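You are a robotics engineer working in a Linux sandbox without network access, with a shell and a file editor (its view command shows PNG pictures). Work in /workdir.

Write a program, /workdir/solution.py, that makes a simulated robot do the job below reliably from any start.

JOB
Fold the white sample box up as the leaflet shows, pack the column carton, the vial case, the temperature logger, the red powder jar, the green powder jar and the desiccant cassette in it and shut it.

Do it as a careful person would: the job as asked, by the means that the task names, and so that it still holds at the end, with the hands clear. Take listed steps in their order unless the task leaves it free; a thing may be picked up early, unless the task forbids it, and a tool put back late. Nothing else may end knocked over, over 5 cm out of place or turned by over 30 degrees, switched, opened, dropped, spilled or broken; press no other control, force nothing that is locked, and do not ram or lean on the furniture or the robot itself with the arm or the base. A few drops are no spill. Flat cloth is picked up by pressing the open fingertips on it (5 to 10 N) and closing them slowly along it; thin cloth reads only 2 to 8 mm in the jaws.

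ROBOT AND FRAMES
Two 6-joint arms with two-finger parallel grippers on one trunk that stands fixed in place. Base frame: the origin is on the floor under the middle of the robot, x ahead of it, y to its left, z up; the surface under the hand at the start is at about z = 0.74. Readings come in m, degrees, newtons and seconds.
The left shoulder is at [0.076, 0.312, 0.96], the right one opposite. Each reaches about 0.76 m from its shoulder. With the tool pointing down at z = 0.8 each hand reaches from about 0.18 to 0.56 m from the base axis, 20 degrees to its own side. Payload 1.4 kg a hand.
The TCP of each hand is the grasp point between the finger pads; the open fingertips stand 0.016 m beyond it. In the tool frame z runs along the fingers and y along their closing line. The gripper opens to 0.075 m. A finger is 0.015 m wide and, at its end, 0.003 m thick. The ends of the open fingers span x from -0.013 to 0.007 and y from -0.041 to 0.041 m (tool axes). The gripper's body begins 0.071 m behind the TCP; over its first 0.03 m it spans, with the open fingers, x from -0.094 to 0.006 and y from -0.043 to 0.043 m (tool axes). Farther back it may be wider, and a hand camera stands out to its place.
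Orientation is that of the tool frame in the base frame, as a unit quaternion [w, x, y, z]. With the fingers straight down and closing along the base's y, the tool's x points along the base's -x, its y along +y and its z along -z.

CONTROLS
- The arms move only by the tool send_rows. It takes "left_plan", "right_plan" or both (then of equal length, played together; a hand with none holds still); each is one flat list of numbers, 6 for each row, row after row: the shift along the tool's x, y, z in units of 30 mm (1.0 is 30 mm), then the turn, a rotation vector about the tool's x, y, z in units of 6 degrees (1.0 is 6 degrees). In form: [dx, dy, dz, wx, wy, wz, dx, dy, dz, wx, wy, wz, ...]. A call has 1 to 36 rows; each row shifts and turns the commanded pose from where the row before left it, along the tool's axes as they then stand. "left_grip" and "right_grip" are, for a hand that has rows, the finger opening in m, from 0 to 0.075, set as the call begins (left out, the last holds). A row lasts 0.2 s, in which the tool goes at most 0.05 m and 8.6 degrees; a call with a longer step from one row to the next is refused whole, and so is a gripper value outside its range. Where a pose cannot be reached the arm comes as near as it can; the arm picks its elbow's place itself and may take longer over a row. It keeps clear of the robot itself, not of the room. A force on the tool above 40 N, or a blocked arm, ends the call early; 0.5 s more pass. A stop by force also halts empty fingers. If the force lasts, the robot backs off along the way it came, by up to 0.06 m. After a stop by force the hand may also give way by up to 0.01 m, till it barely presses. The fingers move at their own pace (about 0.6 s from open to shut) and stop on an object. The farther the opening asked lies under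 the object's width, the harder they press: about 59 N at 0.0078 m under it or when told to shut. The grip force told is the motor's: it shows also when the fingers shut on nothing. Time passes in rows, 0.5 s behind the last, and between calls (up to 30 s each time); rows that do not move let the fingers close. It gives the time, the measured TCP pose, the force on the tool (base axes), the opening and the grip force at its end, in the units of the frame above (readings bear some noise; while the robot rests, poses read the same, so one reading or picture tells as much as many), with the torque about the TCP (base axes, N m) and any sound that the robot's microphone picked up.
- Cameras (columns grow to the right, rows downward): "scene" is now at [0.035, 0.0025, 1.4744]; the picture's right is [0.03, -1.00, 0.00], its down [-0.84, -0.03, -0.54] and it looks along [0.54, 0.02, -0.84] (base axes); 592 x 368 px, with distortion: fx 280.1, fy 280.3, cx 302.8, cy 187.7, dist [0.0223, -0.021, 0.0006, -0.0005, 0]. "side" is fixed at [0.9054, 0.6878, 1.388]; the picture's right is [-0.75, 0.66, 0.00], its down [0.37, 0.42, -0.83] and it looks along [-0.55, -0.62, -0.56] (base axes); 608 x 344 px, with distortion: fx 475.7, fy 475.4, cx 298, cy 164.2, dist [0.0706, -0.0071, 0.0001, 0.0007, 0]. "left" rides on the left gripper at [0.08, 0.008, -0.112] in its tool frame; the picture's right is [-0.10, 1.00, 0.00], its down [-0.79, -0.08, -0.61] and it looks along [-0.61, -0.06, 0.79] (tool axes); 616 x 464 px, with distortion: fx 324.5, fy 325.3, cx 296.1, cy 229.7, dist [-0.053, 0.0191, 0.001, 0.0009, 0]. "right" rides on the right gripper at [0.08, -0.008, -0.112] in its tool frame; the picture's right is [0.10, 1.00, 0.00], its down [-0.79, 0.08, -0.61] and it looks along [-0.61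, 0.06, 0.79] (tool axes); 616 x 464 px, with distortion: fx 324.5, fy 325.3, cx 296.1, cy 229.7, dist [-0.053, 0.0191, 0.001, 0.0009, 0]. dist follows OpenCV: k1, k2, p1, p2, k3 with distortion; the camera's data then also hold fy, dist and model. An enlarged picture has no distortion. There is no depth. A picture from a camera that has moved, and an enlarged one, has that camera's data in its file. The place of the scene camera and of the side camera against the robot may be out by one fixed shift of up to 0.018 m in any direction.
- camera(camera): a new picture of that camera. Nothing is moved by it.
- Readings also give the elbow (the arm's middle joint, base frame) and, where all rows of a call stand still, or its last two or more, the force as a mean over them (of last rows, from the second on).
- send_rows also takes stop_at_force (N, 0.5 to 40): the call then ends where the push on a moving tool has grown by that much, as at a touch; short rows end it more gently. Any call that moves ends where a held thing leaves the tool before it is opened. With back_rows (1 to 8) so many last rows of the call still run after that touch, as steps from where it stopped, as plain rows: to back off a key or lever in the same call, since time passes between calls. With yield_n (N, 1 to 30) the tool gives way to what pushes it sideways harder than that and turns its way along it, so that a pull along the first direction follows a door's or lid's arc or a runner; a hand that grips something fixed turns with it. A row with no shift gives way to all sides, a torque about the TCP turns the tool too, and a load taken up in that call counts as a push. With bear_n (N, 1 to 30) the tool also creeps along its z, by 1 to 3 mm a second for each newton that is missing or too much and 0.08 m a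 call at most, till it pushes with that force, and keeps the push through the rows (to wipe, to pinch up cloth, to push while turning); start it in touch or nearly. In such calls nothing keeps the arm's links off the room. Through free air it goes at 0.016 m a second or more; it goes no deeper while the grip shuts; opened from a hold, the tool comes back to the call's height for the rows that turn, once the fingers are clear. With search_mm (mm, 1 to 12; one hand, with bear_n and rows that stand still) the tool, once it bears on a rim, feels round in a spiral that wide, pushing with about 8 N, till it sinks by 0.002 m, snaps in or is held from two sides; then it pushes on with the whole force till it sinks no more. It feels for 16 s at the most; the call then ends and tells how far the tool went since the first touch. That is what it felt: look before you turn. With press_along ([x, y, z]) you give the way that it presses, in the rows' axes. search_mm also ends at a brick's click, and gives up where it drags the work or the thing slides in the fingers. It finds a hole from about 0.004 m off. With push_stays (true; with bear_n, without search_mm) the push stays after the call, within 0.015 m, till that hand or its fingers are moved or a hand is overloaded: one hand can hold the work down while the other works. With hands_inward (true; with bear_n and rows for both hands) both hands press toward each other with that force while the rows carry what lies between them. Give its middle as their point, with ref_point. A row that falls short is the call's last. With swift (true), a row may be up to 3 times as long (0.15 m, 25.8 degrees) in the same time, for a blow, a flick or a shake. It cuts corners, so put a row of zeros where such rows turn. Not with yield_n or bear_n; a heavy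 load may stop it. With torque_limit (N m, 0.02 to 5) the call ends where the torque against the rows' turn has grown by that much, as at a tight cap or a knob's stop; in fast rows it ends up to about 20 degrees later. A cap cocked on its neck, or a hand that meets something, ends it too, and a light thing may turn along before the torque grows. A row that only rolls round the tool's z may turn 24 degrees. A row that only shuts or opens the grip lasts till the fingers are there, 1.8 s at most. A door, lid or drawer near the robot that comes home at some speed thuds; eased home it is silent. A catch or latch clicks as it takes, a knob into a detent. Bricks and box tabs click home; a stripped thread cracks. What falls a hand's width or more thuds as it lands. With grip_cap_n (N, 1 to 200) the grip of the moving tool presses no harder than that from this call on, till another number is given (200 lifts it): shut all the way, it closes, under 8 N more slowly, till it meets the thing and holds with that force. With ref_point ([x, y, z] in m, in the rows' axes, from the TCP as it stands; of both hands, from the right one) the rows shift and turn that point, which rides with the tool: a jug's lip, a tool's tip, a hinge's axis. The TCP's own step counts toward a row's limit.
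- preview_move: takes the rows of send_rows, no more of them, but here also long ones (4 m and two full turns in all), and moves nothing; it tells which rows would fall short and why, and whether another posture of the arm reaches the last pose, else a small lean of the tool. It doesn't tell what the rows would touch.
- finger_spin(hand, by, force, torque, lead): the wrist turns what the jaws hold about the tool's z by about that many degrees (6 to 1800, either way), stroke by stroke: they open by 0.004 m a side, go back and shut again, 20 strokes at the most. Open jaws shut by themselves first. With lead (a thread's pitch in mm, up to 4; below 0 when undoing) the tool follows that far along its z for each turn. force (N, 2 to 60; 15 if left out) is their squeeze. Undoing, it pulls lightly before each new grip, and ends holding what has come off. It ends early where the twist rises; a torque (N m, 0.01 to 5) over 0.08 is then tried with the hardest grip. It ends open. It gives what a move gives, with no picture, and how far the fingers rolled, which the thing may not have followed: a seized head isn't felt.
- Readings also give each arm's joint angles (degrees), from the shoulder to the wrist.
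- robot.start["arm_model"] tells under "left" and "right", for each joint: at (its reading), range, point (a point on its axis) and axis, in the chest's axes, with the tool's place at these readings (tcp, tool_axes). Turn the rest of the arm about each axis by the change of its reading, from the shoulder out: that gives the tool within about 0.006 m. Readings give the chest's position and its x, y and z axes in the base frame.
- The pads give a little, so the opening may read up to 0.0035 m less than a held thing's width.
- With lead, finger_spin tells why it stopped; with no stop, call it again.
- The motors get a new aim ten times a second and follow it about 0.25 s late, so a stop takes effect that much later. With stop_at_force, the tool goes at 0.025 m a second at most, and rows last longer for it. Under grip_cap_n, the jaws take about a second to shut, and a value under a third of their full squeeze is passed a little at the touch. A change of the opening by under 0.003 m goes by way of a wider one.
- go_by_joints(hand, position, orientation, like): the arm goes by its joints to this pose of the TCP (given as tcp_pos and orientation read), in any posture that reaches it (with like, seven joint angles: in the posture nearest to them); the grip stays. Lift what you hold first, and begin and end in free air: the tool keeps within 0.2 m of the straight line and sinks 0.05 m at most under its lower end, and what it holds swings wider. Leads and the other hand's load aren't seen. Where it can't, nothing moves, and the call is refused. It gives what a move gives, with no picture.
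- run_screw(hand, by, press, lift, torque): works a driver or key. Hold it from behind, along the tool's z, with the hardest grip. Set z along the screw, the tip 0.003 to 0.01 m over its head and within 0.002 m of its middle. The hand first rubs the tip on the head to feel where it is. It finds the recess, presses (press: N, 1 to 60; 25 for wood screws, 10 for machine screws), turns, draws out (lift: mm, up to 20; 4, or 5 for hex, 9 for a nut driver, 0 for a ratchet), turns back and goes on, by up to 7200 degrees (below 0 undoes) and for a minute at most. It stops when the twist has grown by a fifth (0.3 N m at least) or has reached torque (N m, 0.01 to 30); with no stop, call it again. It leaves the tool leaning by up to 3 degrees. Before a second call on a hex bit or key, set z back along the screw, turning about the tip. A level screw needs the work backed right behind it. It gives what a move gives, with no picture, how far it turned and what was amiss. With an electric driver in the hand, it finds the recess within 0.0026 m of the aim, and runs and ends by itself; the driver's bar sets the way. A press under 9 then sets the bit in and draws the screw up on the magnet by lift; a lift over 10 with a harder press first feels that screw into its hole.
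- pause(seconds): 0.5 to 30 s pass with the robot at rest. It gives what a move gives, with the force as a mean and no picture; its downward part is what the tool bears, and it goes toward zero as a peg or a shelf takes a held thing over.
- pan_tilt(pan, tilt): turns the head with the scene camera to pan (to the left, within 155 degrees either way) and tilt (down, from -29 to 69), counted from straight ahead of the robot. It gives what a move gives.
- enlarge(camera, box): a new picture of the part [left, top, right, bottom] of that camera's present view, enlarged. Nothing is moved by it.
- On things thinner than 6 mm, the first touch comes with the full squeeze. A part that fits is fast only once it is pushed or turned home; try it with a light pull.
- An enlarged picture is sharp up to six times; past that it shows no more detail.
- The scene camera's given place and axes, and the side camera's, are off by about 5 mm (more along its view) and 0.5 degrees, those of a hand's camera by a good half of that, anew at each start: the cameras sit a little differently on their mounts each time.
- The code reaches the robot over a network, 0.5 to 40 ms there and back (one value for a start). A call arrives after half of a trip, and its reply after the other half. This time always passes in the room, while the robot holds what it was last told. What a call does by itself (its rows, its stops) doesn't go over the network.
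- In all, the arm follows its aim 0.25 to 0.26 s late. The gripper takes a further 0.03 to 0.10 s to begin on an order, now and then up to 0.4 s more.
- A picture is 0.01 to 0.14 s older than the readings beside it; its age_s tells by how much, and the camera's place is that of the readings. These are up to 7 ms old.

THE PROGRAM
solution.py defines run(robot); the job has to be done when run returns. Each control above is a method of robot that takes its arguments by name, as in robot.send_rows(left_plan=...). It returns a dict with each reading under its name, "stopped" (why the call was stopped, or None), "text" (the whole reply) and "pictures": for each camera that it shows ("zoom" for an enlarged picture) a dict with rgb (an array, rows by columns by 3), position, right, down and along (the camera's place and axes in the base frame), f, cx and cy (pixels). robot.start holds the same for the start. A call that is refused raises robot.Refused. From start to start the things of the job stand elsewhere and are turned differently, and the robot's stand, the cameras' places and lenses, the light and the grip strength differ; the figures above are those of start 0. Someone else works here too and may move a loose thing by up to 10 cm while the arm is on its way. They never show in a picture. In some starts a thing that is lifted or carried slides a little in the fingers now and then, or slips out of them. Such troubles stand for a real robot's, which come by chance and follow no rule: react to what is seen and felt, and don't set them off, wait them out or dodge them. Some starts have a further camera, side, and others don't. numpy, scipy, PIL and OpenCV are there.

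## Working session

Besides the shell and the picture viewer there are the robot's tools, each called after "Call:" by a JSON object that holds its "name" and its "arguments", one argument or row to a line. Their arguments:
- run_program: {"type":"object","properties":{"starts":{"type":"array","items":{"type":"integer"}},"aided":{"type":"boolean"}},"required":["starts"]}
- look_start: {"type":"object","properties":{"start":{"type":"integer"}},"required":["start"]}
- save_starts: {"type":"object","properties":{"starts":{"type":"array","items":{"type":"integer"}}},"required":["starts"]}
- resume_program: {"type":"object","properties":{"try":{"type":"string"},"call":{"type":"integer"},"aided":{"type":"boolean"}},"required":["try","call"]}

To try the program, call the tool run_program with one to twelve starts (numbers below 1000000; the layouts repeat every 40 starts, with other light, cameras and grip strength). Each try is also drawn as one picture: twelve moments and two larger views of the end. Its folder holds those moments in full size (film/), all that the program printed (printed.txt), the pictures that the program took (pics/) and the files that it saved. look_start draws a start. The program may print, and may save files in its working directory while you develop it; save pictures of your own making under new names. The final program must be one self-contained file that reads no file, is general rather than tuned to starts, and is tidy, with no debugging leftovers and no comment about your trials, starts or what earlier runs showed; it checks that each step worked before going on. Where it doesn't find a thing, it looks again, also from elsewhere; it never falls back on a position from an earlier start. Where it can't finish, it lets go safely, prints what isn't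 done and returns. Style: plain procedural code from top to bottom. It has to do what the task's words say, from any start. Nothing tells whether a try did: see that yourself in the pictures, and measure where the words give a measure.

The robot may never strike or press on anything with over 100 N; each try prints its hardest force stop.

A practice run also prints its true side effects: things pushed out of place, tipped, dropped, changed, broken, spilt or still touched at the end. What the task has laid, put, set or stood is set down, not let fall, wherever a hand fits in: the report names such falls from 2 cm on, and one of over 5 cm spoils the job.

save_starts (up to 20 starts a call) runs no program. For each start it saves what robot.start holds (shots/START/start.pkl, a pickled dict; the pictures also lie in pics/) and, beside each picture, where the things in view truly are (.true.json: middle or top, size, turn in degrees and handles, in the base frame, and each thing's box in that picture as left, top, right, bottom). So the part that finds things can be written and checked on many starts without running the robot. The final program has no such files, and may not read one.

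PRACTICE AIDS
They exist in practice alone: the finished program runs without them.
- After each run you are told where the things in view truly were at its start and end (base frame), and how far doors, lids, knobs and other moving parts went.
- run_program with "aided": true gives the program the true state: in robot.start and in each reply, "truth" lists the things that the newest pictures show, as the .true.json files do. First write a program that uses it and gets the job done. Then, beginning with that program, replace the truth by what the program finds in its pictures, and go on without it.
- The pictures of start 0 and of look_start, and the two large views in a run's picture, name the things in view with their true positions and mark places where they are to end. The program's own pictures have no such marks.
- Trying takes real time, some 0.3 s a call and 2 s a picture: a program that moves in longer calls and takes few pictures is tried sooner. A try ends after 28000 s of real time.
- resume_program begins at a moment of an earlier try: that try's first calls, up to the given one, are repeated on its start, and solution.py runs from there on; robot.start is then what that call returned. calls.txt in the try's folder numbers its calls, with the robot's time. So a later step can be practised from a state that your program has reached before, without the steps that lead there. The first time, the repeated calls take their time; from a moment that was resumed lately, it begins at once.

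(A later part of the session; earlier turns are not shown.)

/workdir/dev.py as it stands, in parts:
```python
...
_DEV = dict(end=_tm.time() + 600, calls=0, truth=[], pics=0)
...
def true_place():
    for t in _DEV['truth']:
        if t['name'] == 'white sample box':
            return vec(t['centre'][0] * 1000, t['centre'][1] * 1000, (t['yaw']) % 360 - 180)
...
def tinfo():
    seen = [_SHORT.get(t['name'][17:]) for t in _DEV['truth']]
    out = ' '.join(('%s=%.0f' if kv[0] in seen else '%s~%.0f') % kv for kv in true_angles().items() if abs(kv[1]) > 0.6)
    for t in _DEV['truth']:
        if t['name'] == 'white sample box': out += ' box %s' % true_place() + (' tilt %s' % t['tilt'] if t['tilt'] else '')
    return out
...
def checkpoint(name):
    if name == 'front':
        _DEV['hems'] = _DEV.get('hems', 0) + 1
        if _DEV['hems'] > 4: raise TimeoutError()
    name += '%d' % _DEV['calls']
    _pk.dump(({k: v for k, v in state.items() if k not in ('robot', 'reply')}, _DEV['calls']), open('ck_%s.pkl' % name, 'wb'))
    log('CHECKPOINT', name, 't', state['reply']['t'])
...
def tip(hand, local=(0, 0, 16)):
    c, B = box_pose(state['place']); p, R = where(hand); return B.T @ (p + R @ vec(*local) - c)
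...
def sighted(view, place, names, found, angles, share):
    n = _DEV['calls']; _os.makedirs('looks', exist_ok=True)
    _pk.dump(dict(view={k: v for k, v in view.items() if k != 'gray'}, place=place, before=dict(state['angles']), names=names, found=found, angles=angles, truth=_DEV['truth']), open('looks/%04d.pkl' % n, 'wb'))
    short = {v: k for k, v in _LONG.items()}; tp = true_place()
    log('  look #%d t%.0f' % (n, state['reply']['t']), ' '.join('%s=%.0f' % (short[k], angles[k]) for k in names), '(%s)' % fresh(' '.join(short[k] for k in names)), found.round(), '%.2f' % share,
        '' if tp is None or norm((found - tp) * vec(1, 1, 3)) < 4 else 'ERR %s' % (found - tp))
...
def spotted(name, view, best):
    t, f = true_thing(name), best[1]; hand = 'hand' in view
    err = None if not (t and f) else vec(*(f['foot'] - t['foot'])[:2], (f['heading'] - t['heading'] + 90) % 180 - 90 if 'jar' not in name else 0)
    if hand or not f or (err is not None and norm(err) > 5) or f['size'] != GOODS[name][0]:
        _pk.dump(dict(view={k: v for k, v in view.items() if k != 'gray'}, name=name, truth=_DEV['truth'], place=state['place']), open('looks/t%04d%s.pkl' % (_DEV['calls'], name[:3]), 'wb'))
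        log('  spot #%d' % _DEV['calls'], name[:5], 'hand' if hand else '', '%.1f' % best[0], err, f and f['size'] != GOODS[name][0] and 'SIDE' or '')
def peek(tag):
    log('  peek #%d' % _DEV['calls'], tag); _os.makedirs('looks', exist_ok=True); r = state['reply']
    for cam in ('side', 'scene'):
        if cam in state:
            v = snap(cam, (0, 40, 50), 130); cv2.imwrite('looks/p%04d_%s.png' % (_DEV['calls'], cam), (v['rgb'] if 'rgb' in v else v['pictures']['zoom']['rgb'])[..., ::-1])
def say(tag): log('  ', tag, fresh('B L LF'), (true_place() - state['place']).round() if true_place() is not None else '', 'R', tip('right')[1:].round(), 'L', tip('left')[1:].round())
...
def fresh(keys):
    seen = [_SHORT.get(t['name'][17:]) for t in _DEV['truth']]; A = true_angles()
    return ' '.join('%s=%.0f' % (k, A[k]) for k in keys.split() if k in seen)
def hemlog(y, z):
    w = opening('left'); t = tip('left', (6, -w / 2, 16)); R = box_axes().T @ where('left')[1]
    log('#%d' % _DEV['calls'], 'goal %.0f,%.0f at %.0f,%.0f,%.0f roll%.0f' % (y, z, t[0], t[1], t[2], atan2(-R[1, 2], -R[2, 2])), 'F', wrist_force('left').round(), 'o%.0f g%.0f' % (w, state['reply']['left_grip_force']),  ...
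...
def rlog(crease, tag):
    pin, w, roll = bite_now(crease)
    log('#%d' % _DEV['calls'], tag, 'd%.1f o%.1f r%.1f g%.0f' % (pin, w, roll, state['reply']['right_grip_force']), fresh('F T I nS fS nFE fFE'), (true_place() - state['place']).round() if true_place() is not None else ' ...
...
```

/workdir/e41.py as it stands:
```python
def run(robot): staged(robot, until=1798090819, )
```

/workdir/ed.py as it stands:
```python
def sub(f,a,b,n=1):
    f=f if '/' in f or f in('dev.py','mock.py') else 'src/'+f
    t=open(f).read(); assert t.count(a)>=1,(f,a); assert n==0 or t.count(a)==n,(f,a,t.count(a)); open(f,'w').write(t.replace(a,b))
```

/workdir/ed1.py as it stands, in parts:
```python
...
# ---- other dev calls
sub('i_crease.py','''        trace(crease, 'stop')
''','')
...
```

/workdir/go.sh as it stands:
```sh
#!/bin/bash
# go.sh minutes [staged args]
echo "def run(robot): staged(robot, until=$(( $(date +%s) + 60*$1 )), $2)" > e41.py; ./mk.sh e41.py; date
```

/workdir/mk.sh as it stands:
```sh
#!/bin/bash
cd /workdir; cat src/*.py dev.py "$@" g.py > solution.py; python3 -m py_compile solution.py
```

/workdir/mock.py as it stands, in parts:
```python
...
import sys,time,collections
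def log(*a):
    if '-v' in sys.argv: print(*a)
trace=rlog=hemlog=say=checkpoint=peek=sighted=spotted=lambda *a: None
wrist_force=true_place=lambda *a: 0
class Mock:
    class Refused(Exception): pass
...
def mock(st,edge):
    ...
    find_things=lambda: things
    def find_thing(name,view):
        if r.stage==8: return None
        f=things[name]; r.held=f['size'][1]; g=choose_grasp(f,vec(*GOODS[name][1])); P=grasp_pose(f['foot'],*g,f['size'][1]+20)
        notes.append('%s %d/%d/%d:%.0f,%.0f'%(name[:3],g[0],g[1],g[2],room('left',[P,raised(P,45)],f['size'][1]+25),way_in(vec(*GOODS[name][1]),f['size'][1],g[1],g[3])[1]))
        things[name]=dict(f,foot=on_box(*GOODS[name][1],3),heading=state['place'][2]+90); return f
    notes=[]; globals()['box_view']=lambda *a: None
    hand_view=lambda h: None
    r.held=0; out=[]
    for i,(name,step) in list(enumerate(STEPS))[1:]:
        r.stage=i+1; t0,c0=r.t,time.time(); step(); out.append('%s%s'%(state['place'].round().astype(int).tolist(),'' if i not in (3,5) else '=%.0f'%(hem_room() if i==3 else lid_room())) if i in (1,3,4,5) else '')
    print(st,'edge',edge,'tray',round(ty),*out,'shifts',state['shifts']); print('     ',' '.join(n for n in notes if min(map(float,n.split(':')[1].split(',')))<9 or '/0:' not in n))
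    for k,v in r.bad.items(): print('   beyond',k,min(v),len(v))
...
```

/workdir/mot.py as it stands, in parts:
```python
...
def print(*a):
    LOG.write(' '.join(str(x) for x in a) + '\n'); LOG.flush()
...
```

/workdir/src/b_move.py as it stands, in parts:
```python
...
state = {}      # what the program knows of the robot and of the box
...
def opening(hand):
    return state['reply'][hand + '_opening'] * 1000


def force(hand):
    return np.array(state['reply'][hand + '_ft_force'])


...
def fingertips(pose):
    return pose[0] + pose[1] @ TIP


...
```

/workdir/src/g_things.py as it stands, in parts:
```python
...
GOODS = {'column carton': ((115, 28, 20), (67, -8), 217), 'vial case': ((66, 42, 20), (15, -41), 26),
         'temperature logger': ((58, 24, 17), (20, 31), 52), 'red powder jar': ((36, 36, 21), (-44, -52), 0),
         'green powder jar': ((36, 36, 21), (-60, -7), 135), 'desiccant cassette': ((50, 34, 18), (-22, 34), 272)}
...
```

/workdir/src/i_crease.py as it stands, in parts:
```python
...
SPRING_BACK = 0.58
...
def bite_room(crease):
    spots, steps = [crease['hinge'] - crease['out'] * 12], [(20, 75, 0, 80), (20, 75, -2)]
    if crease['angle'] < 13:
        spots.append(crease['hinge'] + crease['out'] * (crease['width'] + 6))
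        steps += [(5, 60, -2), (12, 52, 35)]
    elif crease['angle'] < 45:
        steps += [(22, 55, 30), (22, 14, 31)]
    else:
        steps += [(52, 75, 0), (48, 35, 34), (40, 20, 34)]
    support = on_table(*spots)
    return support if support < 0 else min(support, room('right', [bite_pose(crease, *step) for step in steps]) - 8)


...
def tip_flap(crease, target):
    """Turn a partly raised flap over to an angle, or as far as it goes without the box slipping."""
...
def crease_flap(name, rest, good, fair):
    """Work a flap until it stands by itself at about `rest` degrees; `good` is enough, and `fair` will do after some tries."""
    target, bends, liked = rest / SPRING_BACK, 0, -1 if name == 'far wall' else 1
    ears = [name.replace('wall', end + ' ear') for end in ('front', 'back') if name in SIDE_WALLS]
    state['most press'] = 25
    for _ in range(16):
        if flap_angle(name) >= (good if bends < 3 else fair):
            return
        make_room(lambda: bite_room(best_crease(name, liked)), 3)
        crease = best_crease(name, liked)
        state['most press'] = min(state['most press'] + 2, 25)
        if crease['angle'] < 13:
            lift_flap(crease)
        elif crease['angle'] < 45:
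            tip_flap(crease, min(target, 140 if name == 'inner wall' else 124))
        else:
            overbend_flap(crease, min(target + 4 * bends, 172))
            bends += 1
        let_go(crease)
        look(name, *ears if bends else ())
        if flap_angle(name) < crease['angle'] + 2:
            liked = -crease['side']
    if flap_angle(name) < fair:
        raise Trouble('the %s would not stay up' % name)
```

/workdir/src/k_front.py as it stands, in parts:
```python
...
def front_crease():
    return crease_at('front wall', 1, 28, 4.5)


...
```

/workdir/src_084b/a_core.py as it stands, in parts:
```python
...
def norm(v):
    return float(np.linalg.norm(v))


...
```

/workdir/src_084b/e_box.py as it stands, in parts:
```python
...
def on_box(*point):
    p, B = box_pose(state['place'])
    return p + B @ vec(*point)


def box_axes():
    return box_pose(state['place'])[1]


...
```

```bash
cd /workdir && python3 - <<'E'
from ed import sub
sub('i_crease.py', """    elif crease['angle'] < 45:
        steps += [(22, 55, 30), (22, 14, 31)]
    else:
        steps += [(52, 75, 0), (48, 35, 34), (40, 20, 34)]
""", """    elif crease['angle'] < 63:
        steps += [(22, 55, 30), (22, 14, 31)]
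    if crease['angle'] >= 45:
        steps += [(52, 75, 0), (48, 35, 34), (40, 20, 34)]
""")
sub('i_crease.py', """    target, bends, liked = rest / SPRING_BACK, 0, -1 if name == 'far wall' else 1
""", """    target, bends, liked, by_edge = rest / SPRING_BACK, 0, -1 if name == 'far wall' else 1, True
""")
sub('i_crease.py', """        elif crease['angle'] < 45:
            tip_flap(""", """        elif crease['angle'] < (63 if by_edge else 45):
            tip_flap(""")
sub('i_crease.py', """            liked = -crease['side']
""", """            liked, by_edge = -crease['side'], crease['angle'] < 45 or not by_edge
""")
E
cat >> dev.py <<'E'
import sys as _sys
def _wrap(name, before=None, after=None):
    f = globals()[name]
    def g(*a, **k):
        caller = _sys._getframe(1).f_code.co_name
        if before: before(caller, *a, **k)
        r = f(*a, **k)
        if after:
            try: after(caller, r, *a, **k)
            except TimeoutError: raise
            except Exception as e: log('  (log failed)', name, repr(e))
        return r
    globals()[name] = g
def _fit_before(c, view, place, names): _DEV['fit'] = view, place, dict(state['angles'])
def _fit_after(c, r, view, place, names): sighted(view, place, names, *r)
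_wrap('fit_box', None, _fit_after)
_wrap('glance', None, lambda c, r, *a: log('  glance #%d' % _DEV['calls'], state['place'].round(), '' if true_place() is None else (true_place() - state['place']).round()))
for _n in ('lift_flap', 'tip_flap', 'overbend_flap'):
    _wrap(_n, lambda c, crease, *a, _n=_n: trace(crease, '-- %s %s' % (crease['name'], _n[:4])))
def _bear_after(c, r, crease, steps, *a, **k):
    if c in ('roll_up', 'bend', 'tip_flap') or not r: trace(crease, c[:4] if r else 'stop')
_wrap('bear', None, _bear_after)
_wrap('stand_front', None, lambda c, r, goal: rlog(front_crease(), 'stand %d %s' % (goal, r)))
_wrap('front_upright', None, lambda c, r: rlog(front_crease(), 'upright %s' % r))
def _glide_after(c, r, hand, poses, *a, **k):
    if c in ('tuck_inner_wall', 'clamp_hem'):
        g = box_axes().T @ (fingertips(poses[-1]) - on_box(0, 0, 0)); hemlog(g[1], g[2])
    elif c == 'press_hem' and hand == 'right': log('#%d' % _DEV['calls'], 'press', tip('right').round(), 'f%.0f' % norm(force('right')), fresh('F T I'))
    elif c in ('lower_lid', 'tuck_flap', 'raise_lid', 'shut_lid', 'sweep'): say('%s #%d' % (c[:5], _DEV['calls']))
_wrap('glide', None, _glide_after)
_wrap('glide_both', None, lambda c, r, *a, **k: say('both #%d' % _DEV['calls']))
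_wrap('shift_box', lambda c, goal: log('  shift from', state['place'].round(), 'to', goal))
def _thing_after(c, found, name, view):
    if c == '<genexpr>' and not found: return
    spotted(name, view, (found['misfit'] if found else 9, found))
_wrap('find_thing', None, _thing_after)
_wrap('pick_up', None, lambda c, r, name, found, spot, unseen: log('  pick #%d' % _DEV['calls'], name[:5], r and np.round(r), 'spot', spot, 'o%.0f' % opening('left')))
_wrap('carry_in', None, lambda c, r, *a: r or log('  NOT CARRIED #%d' % _DEV['calls']))
_wrap('make_hem', lambda c: checkpoint('front'))
for _n in ('tuck_inner_wall', 'lower_lid', 'tuck_flap'):
    _wrap(_n, None, lambda c, r, _n=_n: r or peek(_n))
_wrap('lid_shut', None, lambda c, r: log('  lid_shut', r, tinfo()))
E
python3 - <<'E'
s=open('/workdir/dev.py').read()
s=s.replace("""    if hand or not f or (err is not None and norm(err) > 5) or f['size'] != GOODS[name][0]:""","""    if (hand and (err is None or norm(err) > 8 or best[0] > 1.5)) or not f or (err is not None and norm(err) > 5 and not hand) or f['size'] != GOODS[name][0]:""")
open('/workdir/dev.py','w').write(s)
E
cat > t29.py <<'E'
# run the mock with the dev wrappers in place, to catch errors in them
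s=open('mock.py').read()
s=s.replace("def log(*a):\n    if '-v' in sys.argv: print(*a)\ntrace=rlog=hemlog=say=checkpoint=peek=sighted=spotted=lambda *a: None\nwrist_force=true_place=lambda *a: 0\n","exec(open('dev.py').read())\ncheckpoint=peek=lambda *a: None\n")
s=s.replace("r.held=0; out=[]","r.held=0; out=[]; r.r['t']=0")
exec(s)
E
head -5 off.py; python3 t29.py "[3]"; grep -c . log.txt; grep -n "log failed" log.txt | head; sed -n 1,12p log.txt; tail -30 log.txt
```

```text
import glob,pickle,os,json
for _f in sorted(glob.glob('/workdir/src/*.py')): exec(compile(open(_f).read(),_f,'exec'))
from tools import loadpic
from PIL import Image
np.set_printoptions(suppress=True,linewidth=200,precision=1)
3 edge 272.0 tray 104 [431, -240, 2]  [368, -200, -8]=14 [392, -116, 8] [392, -116, 8]=9   shifts 3
      
157
-- near wall lift side 1 a0 room 9 P25
     roll d-4 o52 r17 f1 g0  
     roll d-5 o52 r35 f1 g0  
-- near wall tip_ side 1 a15 room 12 P25
     roll d-2 o28 r16 f1 g0  
     roll d-4 o28 r31 f1 g0  
     tip_ d-4 o10 r30 f1 g0  
     tip_ d-2 o2 r30 f1 g0  
-- near wall tip_ side 1 a28 room 12 P25
     roll d3 o31 r16 f1 g0  
     roll d2 o31 r31 f1 g0  
     tip_ d1 o13 r30 f1 g0  
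     tip_ d22 o22 r30 f1 g0  
-- lid flap tip_ side -1 a30 room 22 P25
     roll d26 o39 r16 f1 g0  
     roll d28 o39 r30 f1 g0  
     tip_ d28 o27 r30 f1 g0  
   raise #0   R [-309.  349.] L [-5. -6.]
   raise #0   R [-195.  187.] L [-5. -6.]
   raise #0   R [-275.  109.] L [-5. -6.]
   raise #0   R [-274.  189.] L [-5. -6.]
   sweep #0   R [-50. 185.] L [-5. -6.]
   sweep #0   R [-239.  112.] L [-5. -6.]
  pick #0 colum [-82.  18.   0.   0.] spot [67. -8.] o28
  pick #0 vial  [-91.  18.   0.   0.] spot [ 15. -41.] o42
  pick #0 tempe [-5. 18. -0.  0.] spot [20. 31.] o24
  pick #0 red p [-90.  18.   0.   0.] spot [-44. -52.] o36
  pick #0 green [-90.  18.   0.   0.] spot [-60.  -7.] o36
  pick #0 desic [-90.  18.   0.   0.] spot [-21.  37.] o34
   sweep #0   R [-22. 163.] L [92. 44.]
   lower #0   R [  4. 142.] L [92. 44.]
   lower #0   R [ 12. 108.] L [92. 44.]
   lower #0   R [ 12. 108.] L [134. 106.]
   lower #0   R [17. 85.] L [134. 106.]
   tuck_ #0   R [17. 85.] L [90. 81.]
   tuck_ #0   R [17. 85.] L [78. 71.]
   tuck_ #0   R [17. 85.] L [68. 69.]
   both #0   R [21. 65.] L [75. 53.]
   shut_ #0   R [21. 65.] L [186. 125.]
   shut_ #0   R [24. 45.] L [186. 125.]
   shut_ #0   R [22. 56.] L [186. 125.]
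  lid_shut True 
```

```bash
cd /workdir && rm -rf src_085 && cp -r src src_085 && ./go.sh 72 '' && nproc && tail -3 solution.py
```

```text
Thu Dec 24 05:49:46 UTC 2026
2
_wrap('lid_shut', None, lambda c, r: log('  lid_shut', r, tinfo()))
def run(robot): staged(robot, until=1798095706, )
run = guarded(run)
```

Call:
{"name": "run_program", "arguments": {
  "starts": [7,13,15,18,1,3,5,6,8,9,11,17],
  "aided": true
}}

```text
start 7: the program ran to its end; ended at 1366 s after 686 calls; force stops 1, the hardest at 40 N; side effects: none; picture: runs/085_start7/film.png
truly, at the start (base frame, m): white sample box middle [0.436, -0.177, 0.741], turned -169.0 degrees; column carton middle [0.554, 0.166, 0.754], turned -84.0 degrees; white sample box inside top [0.436, -0.179, 0.743], turned -169.0 degrees; vial case middle [0.482, 0.204, 0.754], turned -93.0 degrees; temperature logger middle [0.487, 0.11, 0.752], turned -7.0 degrees; red powder jar middle [0.409, 0.208, 0.754], turned -87.0 degrees; green powder jar middle [0.415, 0.109, 0.754], turned -87.0 degrees; desiccant cassette middle [0.354, 0.155, 0.753], turned -92.0 degrees; white sample box right front ear middle [0.291, -0.09, 0.741], turned to -0.0 degrees (shut 90.0, open 0.0); white sample box right side middle [0.312, -0.201, 0.741], turned to 0.0 degrees (shut 90.0, open 0.0); white sample box front wall middle [0.415, -0.068, 0.741], turned to -0.0 degrees (shut 90.0, open 0.0); steel sample tray middle [0.454, 0.161, 0.746], turned -87.0 degrees; white sample box wall top middle [0.41, -0.041, 0.741], turned to -0.0 degrees (shut 90.0, open 0.0); white sample box inner wall middle [0.405, -0.015, 0.741], turned to -0.0 degrees (shut 90.0, open 0.0); white sample box right back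 ear middle [0.333, -0.309, 0.741], turned to 0.0 degrees (shut 90.0, open 0.0); white sample box back wall middle [0.456, -0.286, 0.741], turned to -0.0 degrees (shut 90.0, open 0.0)
truly, at the end (base frame, m): white sample box middle [0.38, -0.157, 0.741], turned 171.0 degrees; column carton middle [0.449, -0.173, 0.753], turned -99.0 degrees; white sample box inside top [0.379, -0.159, 0.743], turned 171.0 degrees; vial case middle [0.392, -0.199, 0.753], turned -100.0 degrees; temperature logger middle [0.418, -0.13, 0.751], turned -103.0 degrees; red powder jar middle [0.33, -0.203, 0.753], turned -96.0 degrees; green powder jar middle [0.322, -0.154, 0.753], turned -93.0 degrees; desiccant cassette middle [0.375, -0.122, 0.752], turned -99.0 degrees; white sample box back wall middle [0.366, -0.244, 0.766], turned to 87.7 degrees (shut 90.0, open 0.0); white sample box right back ear middle [0.293, -0.228, 0.766], turned to 89.4 degrees (shut 90.0, open 0.0); white sample box left back ear middle [0.44, -0.251, 0.766], turned to 89.9 degrees (shut 90.0, open 0.0); white sample box lid middle [0.378, -0.164, 0.787], turned to 94.3 degrees (shut 90.0, open 0.0); white sample box right lid wing middle [0.284, -0.147, 0.768], turned to 92.6 degrees (shut 90.0, open 0.0); white sample box right side middle [0.279, -0.142, 0.766], turned to 89.6 degrees (shut 90.0, open 0.0); folded teal scrub top middle [0.469, 0.636, 0.769], turned -89.0 degrees; white sample box left lid wing middle [0.474, -0.177, 0.768], turned to 91.9 degrees (shut 90.0, open 0.0)
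truly, parts that move: white sample box right front ear turns from 90 (shut) to 0 (open) degrees: -0 at the start, -30.3 to 145 on the way, 89.6 at the end; white sample box right side turns from 90 (shut) to 0 (open) degrees: 0 at the start, 0 to 147.4 on the way, 89.6 at the end; white sample box front wall turns from 90 (shut) to 0 (open) degrees: -0 at the start, -0.3 to 90.6 on the way, 89.4 at the end; white sample box wall top turns from 90 (shut) to 0 (open) degrees: -0 at the start, -0.1 to 86.4 on the way, 84.4 at the end; white sample box inner wall turns from 90 (shut) to 0 (open) degrees: -0 at the start, -0 to 133.8 on the way, 94.7 at the end; white sample box right back ear turns from 90 (shut) to 0 (open) degrees: 0 at the start, -30.3 to 148.4 on the way, 89.4 at the end; white sample box back wall turns from 90 (shut) to 0 (open) degrees: -0 at the start, -1.7 to 90.5 on the way, 87.7 at the end; white sample box right lid wing turns from 90 (shut) to 0 (open) degrees: 0 at the start, 0 to 158.7 on the way, 92.6 at the end
DONE

start 13: the program ran to its end; ended at 1312 s after 643 calls; force stops 0; side effects: none; picture: runs/085_start13/film.png
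truly, at the start (base frame, m): white sample box middle [0.339, -0.26, 0.741], turned 161.0 degrees; column carton middle [0.426, 0.048, 0.754], turned -92.0 degrees; white sample box inside top [0.339, -0.262, 0.743], turned 161.0 degrees; vial case middle [0.36, 0.096, 0.754], turned -101.0 degrees; temperature logger middle [0.352, 0.003, 0.752], turned -15.0 degrees; red powder jar middle [0.289, 0.111, 0.754], turned -95.0 degrees; green powder jar middle [0.28, 0.011, 0.754], turned -95.0 degrees; desiccant cassette middle [0.227, 0.066, 0.753], turned -100.0 degrees; white sample box front wall middle [0.375, -0.155, 0.741], turned to -0.0 degrees (shut 90.0, open 0.0); white sample box wall top middle [0.384, -0.129, 0.741], turned to -0.0 degrees (shut 90.0, open 0.0); white sample box inner wall middle [0.393, -0.104, 0.741], turned to -0.0 degrees (shut 90.0, open 0.0); white sample box right front ear middle [0.257, -0.113, 0.741], turned to -0.0 degrees (shut 90.0, open 0.0); white sample box right side middle [0.221, -0.219, 0.741], turned to 0.0 degrees (shut 90.0, open 0.0); white sample box left front ear middle [0.495, -0.194, 0.741], turned to -0.0 degrees (shut 90.0, open 0.0); folded teal scrub top middle [0.369, 0.536, 0.769], turned -89.0 degrees; white sample box left side middle [0.458, -0.301, 0.741], turned to 0.0 degrees (shut 90.0, open 0.0)
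truly, at the end (base frame, m): white sample box middle [0.347, -0.179, 0.741], turned 172.0 degrees; column carton middle [0.416, -0.197, 0.753], turned -98.0 degrees; white sample box inside top [0.347, -0.18, 0.743], turned 172.0 degrees; vial case middle [0.362, -0.222, 0.753], turned -98.0 degrees; temperature logger middle [0.374, -0.145, 0.751], turned -97.0 degrees; red powder jar middle [0.298, -0.226, 0.753], turned -104.0 degrees; green powder jar middle [0.289, -0.176, 0.753], turned -101.0 degrees; desiccant cassette middle [0.333, -0.14, 0.752], turned -97.0 degrees; white sample box back wall middle [0.335, -0.266, 0.766], turned to 87.8 degrees (shut 90.0, open 0.0); folded teal scrub top middle [0.369, 0.536, 0.769], turned -89.0 degrees; white sample box right back ear middle [0.261, -0.251, 0.766], turned to 89.4 degrees (shut 90.0, open 0.0); white sample box left back ear middle [0.409, -0.272, 0.766], turned to 89.4 degrees (shut 90.0, open 0.0); white sample box lid middle [0.346, -0.186, 0.786], turned to 94.3 degrees (shut 90.0, open 0.0); folded teal scrub top middle [0.386, 0.541, 0.749], turned -91.0 degrees; white sample box right lid wing middle [0.252, -0.17, 0.768], turned to 93.8 degrees (shut 90.0, open 0.0); white sample box right side middle [0.246, -0.165, 0.766], turned to 89.6 degrees (shut 90.0, open 0.0)
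truly, parts that move: white sample box front wall turns from 90 (shut) to 0 (open) degrees: -0 at the start, -0.3 to 90.6 on the way, 89.4 at the end; white sample box wall top turns from 90 (shut) to 0 (open) degrees: -0 at the start, -0 to 86.2 on the way, 84.2 at the end; white sample box inner wall turns from 90 (shut) to 0 (open) degrees: -0 at the start, -0.1 to 135.5 on the way, 94.9 at the end; white sample box right front ear turns from 90 (shut) to 0 (open) degrees: -0 at the start, -21.9 to 144.4 on the way, 89.6 at the end; white sample box right side turns from 90 (shut) to 0 (open) degrees: 0 at the start, 0 to 144 on the way, 89.6 at the end; white sample box left front ear turns from 90 (shut) to 0 (open) degrees: -0 at the start, -22 to 145.5 on the way, 89.6 at the end; white sample box left side turns from 90 (shut) to 0 (open) degrees: 0 at the start, 0 to 143.8 on the way, 88.9 at the end; white sample box back wall turns from 90 (shut) to 0 (open) degrees: -0 at the start, -0.7 to 90.7 on the way, 87.8 at the end
DONE

start 15: the program ran to its end; ended at 1660 s after 831 calls; force stops 2, the hardest at 40 N; side effects: none; picture: runs/085_start15/film.png
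truly, at the start (base frame, m): white sample box middle [0.47, -0.282, 0.741], turned -163.0 degrees; column carton middle [0.583, 0.062, 0.754], turned -87.0 degrees; white sample box inside top [0.471, -0.283, 0.743], turned -163.0 degrees; vial case middle [0.513, 0.104, 0.754], turned -96.0 degrees; temperature logger middle [0.513, 0.01, 0.752], turned -10.0 degrees; red powder jar middle [0.441, 0.112, 0.754], turned -90.0 degrees; green powder jar middle [0.441, 0.012, 0.754], turned -90.0 degrees; desiccant cassette middle [0.383, 0.061, 0.753], turned -95.0 degrees; white sample box right front ear middle [0.317, -0.212, 0.741], turned to -0.0 degrees (shut 90.0, open 0.0); white sample box inner wall middle [0.421, -0.124, 0.741], turned to -0.0 degrees (shut 90.0, open 0.0); white sample box wall top middle [0.429, -0.15, 0.741], turned to -0.0 degrees (shut 90.0, open 0.0); white sample box front wall middle [0.437, -0.176, 0.741], turned to -0.0 degrees (shut 90.0, open 0.0); folded teal scrub top middle [0.519, 0.536, 0.769], turned -89.0 degrees; folded teal scrub top middle [0.536, 0.541, 0.749], turned -91.0 degrees; white sample box right side middle [0.35, -0.319, 0.741], turned to 0.0 degrees (shut 90.0, open 0.0); white sample box left front ear middle [0.557, -0.137, 0.741], turned to -0.0 degrees (shut 90.0, open 0.0)
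truly, at the end (base frame, m): white sample box middle [0.404, -0.121, 0.741], turned 179.0 degrees; column carton middle [0.475, -0.131, 0.753], turned -91.0 degrees; white sample box inside top [0.404, -0.123, 0.743], turned 179.0 degrees; vial case middle [0.422, -0.163, 0.753], turned -91.0 degrees; temperature logger middle [0.428, -0.089, 0.751], turned -93.0 degrees; red powder jar middle [0.363, -0.17, 0.753], turned -96.0 degrees; green powder jar middle [0.347, -0.126, 0.753], turned -97.0 degrees; desiccant cassette middle [0.385, -0.082, 0.752], turned -91.0 degrees; white sample box lid flap middle [0.403, -0.193, 0.945], turned to 66.5 degrees (shut 90.0, open 0.0); white sample box right lid wing middle [0.304, -0.204, 0.86], turned to 85.0 degrees (shut 90.0, open 0.0); white sample box lid middle [0.402, -0.225, 0.86], turned to 47.4 degrees (shut 90.0, open 0.0); white sample box left lid wing middle [0.501, -0.208, 0.86], turned to 84.9 degrees (shut 90.0, open 0.0); white sample box right back ear middle [0.327, -0.204, 0.766], turned to 86.4 degrees (shut 90.0, open 0.0); folded teal scrub top middle [0.519, 0.536, 0.769], turned -89.0 degrees; white sample box back wall middle [0.402, -0.222, 0.76], turned to 51.3 degrees (shut 90.0, open 0.0); folded teal scrub top middle [0.536, 0.541, 0.749], turned -91.0 degrees
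truly, parts that move: white sample box right front ear turns from 90 (shut) to 0 (open) degrees: -0 at the start, -18.2 to 145.8 on the way, 89.6 at the end; white sample box inner wall turns from 90 (shut) to 0 (open) degrees: -0 at the start, -0.3 to 134.5 on the way, 96.5 at the end; white sample box wall top turns from 90 (shut) to 0 (open) degrees: -0 at the start, -0 to 86 on the way, 82.6 at the end; white sample box front wall turns from 90 (shut) to 0 (open) degrees: -0 at the start, -0.2 to 93 on the way, 89.4 at the end; white sample box right side turns from 90 (shut) to 0 (open) degrees: 0 at the start, 0 to 142.7 on the way, 89 at the end; white sample box left front ear turns from 90 (shut) to 0 (open) degrees: -0 at the start, -22.8 to 147.1 on the way, 89.6 at the end; white sample box right back ear turns from 90 (shut) to 0 (open) degrees: 0 at the start, -18.2 to 148.1 on the way, 86.4 at the end; white sample box right lid wing turns from 90 (shut) to 0 (open) degrees: 0 at the start, 0 to 159.2 on the way, 85 at the end
DONE

start 18: the program ran to its end; ended at 1431 s after 713 calls; force stops 1, the hardest at 40 N; side effects: none; picture: runs/085_start18/film.png
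truly, at the start (base frame, m): white sample box middle [0.445, -0.143, 0.741], turned -166.0 degrees; column carton middle [0.525, 0.204, 0.754], turned -84.0 degrees; white sample box inside top [0.445, -0.145, 0.743], turned -166.0 degrees; vial case middle [0.452, 0.241, 0.754], turned -93.0 degrees; temperature logger middle [0.458, 0.148, 0.752], turned -7.0 degrees; red powder jar middle [0.38, 0.245, 0.754], turned -87.0 degrees; green powder jar middle [0.386, 0.145, 0.754], turned -87.0 degrees; desiccant cassette middle [0.325, 0.192, 0.753], turned -92.0 degrees; steel sample tray middle [0.425, 0.198, 0.746], turned -87.0 degrees; white sample box right front ear middle [0.296, -0.063, 0.741], turned to -0.0 degrees (shut 90.0, open 0.0); white sample box right side middle [0.323, -0.173, 0.741], turned to 0.0 degrees (shut 90.0, open 0.0); white sample box wall top middle [0.412, -0.009, 0.741], turned to -0.0 degrees (shut 90.0, open 0.0); white sample box inner wall middle [0.406, 0.017, 0.741], turned to -0.0 degrees (shut 90.0, open 0.0); white sample box front wall middle [0.419, -0.036, 0.741], turned to -0.0 degrees (shut 90.0, open 0.0); white sample box right back ear middle [0.348, -0.28, 0.741], turned to 0.0 degrees (shut 90.0, open 0.0); white sample box left front ear middle [0.541, -0.005, 0.741], turned to -0.0 degrees (shut 90.0, open 0.0)
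truly, at the end (base frame, m): white sample box middle [0.346, -0.121, 0.741], turned 172.0 degrees; column carton middle [0.414, -0.139, 0.753], turned -98.0 degrees; white sample box inside top [0.346, -0.123, 0.743], turned 172.0 degrees; vial case middle [0.356, -0.164, 0.753], turned -98.0 degrees; temperature logger middle [0.375, -0.093, 0.751], turned -102.0 degrees; red powder jar middle [0.297, -0.167, 0.753], turned -95.0 degrees; green powder jar middle [0.288, -0.12, 0.753], turned -94.0 degrees; desiccant cassette middle [0.332, -0.084, 0.752], turned -98.0 degrees; white sample box back wall middle [0.334, -0.207, 0.766], turned to 88.0 degrees (shut 90.0, open 0.0); white sample box left back ear middle [0.408, -0.214, 0.766], turned to 89.4 degrees (shut 90.0, open 0.0); white sample box right back ear middle [0.26, -0.193, 0.766], turned to 89.4 degrees (shut 90.0, open 0.0); white sample box lid middle [0.345, -0.128, 0.786], turned to 94.3 degrees (shut 90.0, open 0.0); steel sample tray middle [0.425, 0.198, 0.746], turned -87.0 degrees; white sample box left lid wing middle [0.442, -0.139, 0.768], turned to 90.3 degrees (shut 90.0, open 0.0); white sample box right lid wing middle [0.251, -0.111, 0.768], turned to 92.3 degrees (shut 90.0, open 0.0); white sample box left side middle [0.447, -0.136, 0.766], turned to 89.6 degrees (shut 90.0, open 0.0)
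truly, parts that move: white sample box right front ear turns from 90 (shut) to 0 (open) degrees: -0 at the start, -41.7 to 145.4 on the way, 89.6 at the end; white sample box right side turns from 90 (shut) to 0 (open) degrees: 0 at the start, 0 to 150 on the way, 89.6 at the end; white sample box wall top turns from 90 (shut) to 0 (open) degrees: -0 at the start, -0 to 84.9 on the way, 84.1 at the end; white sample box inner wall turns from 90 (shut) to 0 (open) degrees: -0 at the start, -0.1 to 124.6 on the way, 95 at the end; white sample box front wall turns from 90 (shut) to 0 (open) degrees: -0 at the start, -0.3 to 92.1 on the way, 89.4 at the end; white sample box right back ear turns from 90 (shut) to 0 (open) degrees: 0 at the start, -41.6 to 148.1 on the way, 89.4 at the end; white sample box left front ear turns from 90 (shut) to 0 (open) degrees: -0 at the start, -20.6 to 147.2 on the way, 89.6 at the end; white sample box right lid wing turns from 90 (shut) to 0 (open) degrees: 0 at the start, 0 to 158.7 on the way, 92.3 at the end
DONE

start 1: the program ran to its end; ended at 1156 s after 573 calls; force stops 1, the hardest at 40 N; side effects: none; picture: runs/085_start1/film.png
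truly, at the start (base frame, m): white sample box middle [0.371, -0.174, 0.741], turned 164.0 degrees; column carton middle [0.503, 0.162, 0.754], turned -82.0 degrees; white sample box inside top [0.371, -0.176, 0.743], turned 164.0 degrees; vial case middle [0.43, 0.198, 0.754], turned -91.0 degrees; temperature logger middle [0.438, 0.105, 0.752], turned -5.0 degrees; red powder jar middle [0.358, 0.2, 0.754], turned -85.0 degrees; green powder jar middle [0.366, 0.101, 0.754], turned -85.0 degrees; desiccant cassette middle [0.304, 0.146, 0.753], turned -90.0 degrees; steel sample tray middle [0.404, 0.154, 0.746], turned -85.0 degrees; white sample box right front ear middle [0.28, -0.032, 0.741], turned to -0.0 degrees (shut 90.0, open 0.0); white sample box right side middle [0.25, -0.141, 0.741], turned to 0.0 degrees (shut 90.0, open 0.0); white sample box front wall middle [0.401, -0.067, 0.741], turned to -0.0 degrees (shut 90.0, open 0.0); white sample box wall top middle [0.408, -0.041, 0.741], turned to -0.0 degrees (shut 90.0, open 0.0); white sample box inner wall middle [0.415, -0.015, 0.741], turned to -0.0 degrees (shut 90.0, open 0.0); white sample box right back ear middle [0.221, -0.247, 0.741], turned to 0.0 degrees (shut 90.0, open 0.0); white sample box back wall middle [0.341, -0.281, 0.741], turned to -0.0 degrees (shut 90.0, open 0.0)
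truly, at the end (base frame, m): white sample box middle [0.386, -0.147, 0.741], turned 172.0 degrees; column carton middle [0.456, -0.165, 0.753], turned -99.0 degrees; white sample box inside top [0.386, -0.148, 0.743], turned 172.0 degrees; vial case middle [0.397, -0.191, 0.753], turned -98.0 degrees; temperature logger middle [0.413, -0.114, 0.751], turned -97.0 degrees; red powder jar middle [0.337, -0.195, 0.753], turned -93.0 degrees; green powder jar middle [0.326, -0.144, 0.753], turned -93.0 degrees; desiccant cassette middle [0.372, -0.107, 0.752], turned -98.0 degrees; white sample box back wall middle [0.374, -0.233, 0.766], turned to 87.9 degrees (shut 90.0, open 0.0); white sample box right back ear middle [0.301, -0.219, 0.766], turned to 90.1 degrees (shut 90.0, open 0.0); white sample box left back ear middle [0.449, -0.239, 0.766], turned to 90.2 degrees (shut 90.0, open 0.0); white sample box lid middle [0.385, -0.153, 0.786], turned to 94.3 degrees (shut 90.0, open 0.0); folded teal scrub top middle [0.418, 0.636, 0.769], turned -89.0 degrees; white sample box right lid wing middle [0.29, -0.138, 0.768], turned to 93.9 degrees (shut 90.0, open 0.0); white sample box right side middle [0.285, -0.133, 0.766], turned to 89.6 degrees (shut 90.0, open 0.0); folded teal scrub top middle [0.435, 0.641, 0.749], turned -91.0 degrees
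truly, parts that move: white sample box right front ear turns from 90 (shut) to 0 (open) degrees: -0 at the start, -27.9 to 146 on the way, 89.6 at the end; white sample box right side turns from 90 (shut) to 0 (open) degrees: 0 at the start, 0 to 146.4 on the way, 89.6 at the end; white sample box front wall turns from 90 (shut) to 0 (open) degrees: -0 at the start, -0.2 to 90.6 on the way, 89.4 at the end; white sample box wall top turns from 90 (shut) to 0 (open) degrees: -0 at the start, -0 to 86.7 on the way, 84.9 at the end; white sample box inner wall turns from 90 (shut) to 0 (open) degrees: -0 at the start, -0.3 to 126.1 on the way, 94.2 at the end; white sample box right back ear turns from 90 (shut) to 0 (open) degrees: 0 at the start, -27.9 to 147.9 on the way, 90.1 at the end; white sample box back wall turns from 90 (shut) to 0 (open) degrees: -0 at the start, -1.7 to 90.5 on the way, 87.9 at the end; white sample box lid turns from 90 (shut) to 0 (open) degrees: -0 at the start, -0.8 to 94.3 on the way, 94.3 at the end
DONE

start 3: the program ran to its end; ended at 1433 s after 708 calls; force stops 1, the hardest at 40 N; side effects: none; picture: runs/085_start3/film.png
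truly, at the start (base frame, m): white sample box middle [0.431, -0.24, 0.741], turned -178.0 degrees; column carton middle [0.526, 0.111, 0.754], turned -82.0 degrees; white sample box inside top [0.431, -0.242, 0.743], turned -178.0 degrees; vial case middle [0.452, 0.146, 0.754], turned -91.0 degrees; temperature logger middle [0.461, 0.053, 0.752], turned -5.0 degrees; red powder jar middle [0.38, 0.148, 0.754], turned -85.0 degrees; green powder jar middle [0.389, 0.048, 0.754], turned -85.0 degrees; desiccant cassette middle [0.326, 0.093, 0.753], turned -90.0 degrees; white sample box right front ear middle [0.302, -0.131, 0.741], turned to -0.0 degrees (shut 90.0, open 0.0); white sample box front wall middle [0.428, -0.129, 0.741], turned to -0.0 degrees (shut 90.0, open 0.0); white sample box wall top middle [0.427, -0.102, 0.741], turned to -0.0 degrees (shut 90.0, open 0.0); white sample box right side middle [0.305, -0.243, 0.741], turned to 0.0 degrees (shut 90.0, open 0.0); white sample box inner wall middle [0.426, -0.075, 0.741], turned to -0.0 degrees (shut 90.0, open 0.0); steel sample tray middle [0.426, 0.102, 0.746], turned -85.0 degrees; white sample box right back ear middle [0.309, -0.354, 0.741], turned to 0.0 degrees (shut 90.0, open 0.0); white sample box left front ear middle [0.553, -0.124, 0.741], turned to -0.0 degrees (shut 90.0, open 0.0)
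truly, at the end (base frame, m): white sample box middle [0.375, -0.149, 0.741], turned 172.0 degrees; column carton middle [0.444, -0.166, 0.753], turned -99.0 degrees; white sample box inside top [0.375, -0.15, 0.743], turned 172.0 degrees; vial case middle [0.387, -0.192, 0.753], turned -98.0 degrees; temperature logger middle [0.401, -0.12, 0.751], turned -99.0 degrees; red powder jar middle [0.326, -0.196, 0.753], turned -93.0 degrees; green powder jar middle [0.317, -0.146, 0.753], turned -94.0 degrees; desiccant cassette middle [0.362, -0.109, 0.752], turned -98.0 degrees; white sample box back wall middle [0.363, -0.235, 0.766], turned to 88.0 degrees (shut 90.0, open 0.0); white sample box right back ear middle [0.289, -0.22, 0.766], turned to 90.3 degrees (shut 90.0, open 0.0); white sample box left back ear middle [0.437, -0.242, 0.766], turned to 90.3 degrees (shut 90.0, open 0.0); white sample box lid middle [0.374, -0.155, 0.786], turned to 94.3 degrees (shut 90.0, open 0.0); folded teal scrub top middle [0.469, 0.586, 0.769], turned -89.0 degrees; white sample box right lid wing middle [0.279, -0.139, 0.767], turned to 91.8 degrees (shut 90.0, open 0.0); white sample box right side middle [0.275, -0.134, 0.766], turned to 89.6 degrees (shut 90.0, open 0.0); white sample box left lid wing middle [0.47, -0.167, 0.767], turned to 92.5 degrees (shut 90.0, open 0.0)
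truly, parts that move: white sample box right front ear turns from 90 (shut) to 0 (open) degrees: -0 at the start, -26.5 to 147.1 on the way, 89.6 at the end; white sample box front wall turns from 90 (shut) to 0 (open) degrees: -0 at the start, -0.3 to 90.6 on the way, 89.4 at the end; white sample box wall top turns from 90 (shut) to 0 (open) degrees: -0 at the start, -2.2 to 84.4 on the way, 83.3 at the end; white sample box right side turns from 90 (shut) to 0 (open) degrees: 0 at the start, 0 to 147.6 on the way, 89.6 at the end; white sample box inner wall turns from 90 (shut) to 0 (open) degrees: -0 at the start, -0.1 to 126.6 on the way, 95.8 at the end; white sample box right back ear turns from 90 (shut) to 0 (open) degrees: 0 at the start, -26.8 to 147.5 on the way, 90.3 at the end; white sample box left front ear turns from 90 (shut) to 0 (open) degrees: -0 at the start, -24.2 to 147.5 on the way, 89.6 at the end; white sample box right lid wing turns from 90 (shut) to 0 (open) degrees: 0 at the start, 0 to 157.5 on the way, 91.8 at the end
DONE

start 5: the program ran to its end; ended at 1258 s after 612 calls; force stops 0; side effects: none; picture: runs/085_start5/film.png
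truly, at the start (base frame, m): white sample box middle [0.461, -0.167, 0.741], turned -179.0 degrees; column carton middle [0.527, 0.152, 0.754], turned -87.0 degrees; white sample box inside top [0.461, -0.168, 0.743], turned -179.0 degrees; vial case middle [0.457, 0.194, 0.754], turned -96.0 degrees; temperature logger middle [0.457, 0.1, 0.752], turned -10.0 degrees; red powder jar middle [0.385, 0.202, 0.754], turned -90.0 degrees; green powder jar middle [0.385, 0.102, 0.754], turned -90.0 degrees; desiccant cassette middle [0.327, 0.152, 0.753], turned -95.0 degrees; white sample box right front ear middle [0.333, -0.056, 0.741], turned to -0.0 degrees (shut 90.0, open 0.0); white sample box right side middle [0.335, -0.169, 0.741], turned to 0.0 degrees (shut 90.0, open 0.0); white sample box front wall middle [0.459, -0.056, 0.741], turned to -0.0 degrees (shut 90.0, open 0.0); white sample box right back ear middle [0.337, -0.279, 0.741], turned to 0.0 degrees (shut 90.0, open 0.0); white sample box wall top middle [0.458, -0.029, 0.741], turned to -0.0 degrees (shut 90.0, open 0.0); white sample box inner wall middle [0.458, -0.002, 0.741], turned to -0.0 degrees (shut 90.0, open 0.0); folded teal scrub top middle [0.468, 0.636, 0.769], turned -89.0 degrees; folded teal scrub top middle [0.485, 0.641, 0.749], turned -91.0 degrees
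truly, at the end (base frame, m): white sample box middle [0.399, -0.16, 0.741], turned 178.0 degrees; column carton middle [0.47, -0.169, 0.753], turned -91.0 degrees; white sample box inside top [0.399, -0.162, 0.743], turned 178.0 degrees; vial case middle [0.416, -0.201, 0.753], turned -93.0 degrees; temperature logger middle [0.423, -0.125, 0.751], turned -92.0 degrees; red powder jar middle [0.356, -0.209, 0.753], turned -92.0 degrees; green powder jar middle [0.341, -0.164, 0.753], turned -92.0 degrees; desiccant cassette middle [0.379, -0.124, 0.752], turned -92.0 degrees; white sample box right back ear middle [0.321, -0.241, 0.766], turned to 89.4 degrees (shut 90.0, open 0.0); white sample box back wall middle [0.396, -0.248, 0.766], turned to 87.5 degrees (shut 90.0, open 0.0); white sample box lid middle [0.399, -0.167, 0.787], turned to 94.3 degrees (shut 90.0, open 0.0); white sample box left back ear middle [0.471, -0.246, 0.766], turned to 89.4 degrees (shut 90.0, open 0.0); white sample box right lid wing middle [0.302, -0.161, 0.768], turned to 92.1 degrees (shut 90.0, open 0.0); white sample box right side middle [0.297, -0.157, 0.766], turned to 89.6 degrees (shut 90.0, open 0.0); folded teal scrub top middle [0.468, 0.636, 0.769], turned -89.0 degrees
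truly, parts that move: white sample box right front ear turns from 90 (shut) to 0 (open) degrees: -0 at the start, -27.6 to 147 on the way, 89.6 at the end; white sample box right side turns from 90 (shut) to 0 (open) degrees: 0 at the start, 0 to 146.1 on the way, 89.6 at the end; white sample box front wall turns from 90 (shut) to 0 (open) degrees: -0 at the start, -0.3 to 92.1 on the way, 89.4 at the end; white sample box right back ear turns from 90 (shut) to 0 (open) degrees: 0 at the start, -27.5 to 147.5 on the way, 89.4 at the end; white sample box wall top turns from 90 (shut) to 0 (open) degrees: -0 at the start, -0.1 to 87 on the way, 85.5 at the end; white sample box inner wall turns from 90 (shut) to 0 (open) degrees: -0 at the start, -0.2 to 131.3 on the way, 93.6 at the end; white sample box right lid wing turns from 90 (shut) to 0 (open) degrees: 0 at the start, 0 to 158.1 on the way, 92.1 at the end; white sample box lid turns from 90 (shut) to 0 (open) degrees: 0 at the start, -0.8 to 94.3 on the way, 94.3 at the end
DONE

start 6: the program ran to its end; ended at 1484 s after 710 calls; force stops 2, the hardest at 40 N; side effects: none; picture: runs/085_start6/film.png
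truly, at the start (base frame, m): white sample box middle [0.487, -0.218, 0.741], turned -175.0 degrees; column carton middle [0.581, 0.099, 0.754], turned -86.0 degrees; white sample box inside top [0.487, -0.219, 0.743], turned -175.0 degrees; vial case middle [0.51, 0.14, 0.754], turned -95.0 degrees; temperature logger middle [0.512, 0.046, 0.752], turned -9.0 degrees; red powder jar middle [0.438, 0.147, 0.754], turned -89.0 degrees; green powder jar middle [0.44, 0.047, 0.754], turned -89.0 degrees; desiccant cassette middle [0.381, 0.096, 0.753], turned -94.0 degrees; white sample box right front ear middle [0.351, -0.118, 0.741], turned to -0.0 degrees (shut 90.0, open 0.0); white sample box right side middle [0.362, -0.229, 0.741], turned to 0.0 degrees (shut 90.0, open 0.0); white sample box inner wall middle [0.471, -0.053, 0.741], turned to -0.0 degrees (shut 90.0, open 0.0); white sample box wall top middle [0.474, -0.08, 0.741], turned to -0.0 degrees (shut 90.0, open 0.0); white sample box front wall middle [0.476, -0.107, 0.741], turned to -0.0 degrees (shut 90.0, open 0.0); steel sample tray middle [0.481, 0.098, 0.746], turned -89.0 degrees; white sample box right back ear middle [0.372, -0.339, 0.741], turned to 0.0 degrees (shut 90.0, open 0.0); white sample box left front ear middle [0.601, -0.094, 0.741], turned to -0.0 degrees (shut 90.0, open 0.0)
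truly, at the end (base frame, m): white sample box middle [0.387, -0.12, 0.741], turned 178.0 degrees; column carton middle [0.454, -0.129, 0.753], turned -91.0 degrees; white sample box inside top [0.387, -0.122, 0.743], turned 178.0 degrees; vial case middle [0.404, -0.162, 0.753], turned -92.0 degrees; temperature logger middle [0.408, -0.088, 0.751], turned -91.0 degrees; red powder jar middle [0.341, -0.174, 0.753], turned -91.0 degrees; green powder jar middle [0.327, -0.125, 0.753], turned -91.0 degrees; desiccant cassette middle [0.366, -0.082, 0.752], turned -92.0 degrees; white sample box right back ear middle [0.31, -0.202, 0.766], turned to 89.4 degrees (shut 90.0, open 0.0); white sample box back wall middle [0.384, -0.208, 0.766], turned to 88.0 degrees (shut 90.0, open 0.0); white sample box left back ear middle [0.459, -0.206, 0.766], turned to 89.4 degrees (shut 90.0, open 0.0); white sample box lid middle [0.386, -0.127, 0.786], turned to 94.3 degrees (shut 90.0, open 0.0); folded teal scrub top middle [0.518, 0.586, 0.769], turned -89.0 degrees; white sample box right lid wing middle [0.29, -0.122, 0.768], turned to 91.9 degrees (shut 90.0, open 0.0); white sample box right side middle [0.285, -0.118, 0.766], turned to 89.6 degrees (shut 90.0, open 0.0)
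truly, parts that move: white sample box right front ear turns from 90 (shut) to 0 (open) degrees: -0 at the start, -40.3 to 146.2 on the way, 89.6 at the end; white sample box right side turns from 90 (shut) to 0 (open) degrees: 0 at the start, 0 to 149.7 on the way, 89.6 at the end; white sample box inner wall turns from 90 (shut) to 0 (open) degrees: -0 at the start, -0 to 136.1 on the way, 87.9 at the end; white sample box wall top turns from 90 (shut) to 0 (open) degrees: -0 at the start, -1.2 to 93.8 on the way, 91.2 at the end; white sample box front wall turns from 90 (shut) to 0 (open) degrees: -0 at the start, -0.3 to 92 on the way, 89.4 at the end; white sample box right back ear turns from 90 (shut) to 0 (open) degrees: 0 at the start, -40.3 to 147.7 on the way, 89.4 at the end; white sample box left front ear turns from 90 (shut) to 0 (open) degrees: -0 at the start, -19.3 to 147.1 on the way, 89.6 at the end; white sample box right lid wing turns from 90 (shut) to 0 (open) degrees: 0 at the start, 0 to 157.6 on the way, 91.9 at the end
DONE

start 8: the program ran to its end; ended at 1428 s after 707 calls; force stops 3, the hardest at 40 N; side effects: none; picture: runs/085_start8/film.png
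truly, at the start (base frame, m): white sample box middle [0.464, -0.075, 0.741], turned -159.0 degrees; column carton middle [0.524, 0.259, 0.754], turned -82.0 degrees; white sample box inside top [0.465, -0.076, 0.743], turned -159.0 degrees; vial case middle [0.451, 0.294, 0.754], turned -91.0 degrees; temperature logger middle [0.459, 0.201, 0.752], turned -5.0 degrees; red powder jar middle [0.378, 0.296, 0.754], turned -85.0 degrees; green powder jar middle [0.387, 0.196, 0.754], turned -85.0 degrees; desiccant cassette middle [0.325, 0.241, 0.753], turned -90.0 degrees; white sample box right front ear middle [0.307, -0.015, 0.741], turned to -0.0 degrees (shut 90.0, open 0.0); white sample box right side middle [0.347, -0.12, 0.741], turned to 0.0 degrees (shut 90.0, open 0.0); steel sample tray middle [0.425, 0.25, 0.746], turned -85.0 degrees; white sample box front wall middle [0.424, 0.029, 0.741], turned to -0.0 degrees (shut 90.0, open 0.0); white sample box wall top middle [0.414, 0.054, 0.741], turned to -0.0 degrees (shut 90.0, open 0.0); white sample box inner wall middle [0.405, 0.079, 0.741], turned to -0.0 degrees (shut 90.0, open 0.0); white sample box right back ear middle [0.387, -0.223, 0.741], turned to 0.0 degrees (shut 90.0, open 0.0); white sample box back wall middle [0.505, -0.178, 0.741], turned to -0.0 degrees (shut 90.0, open 0.0)
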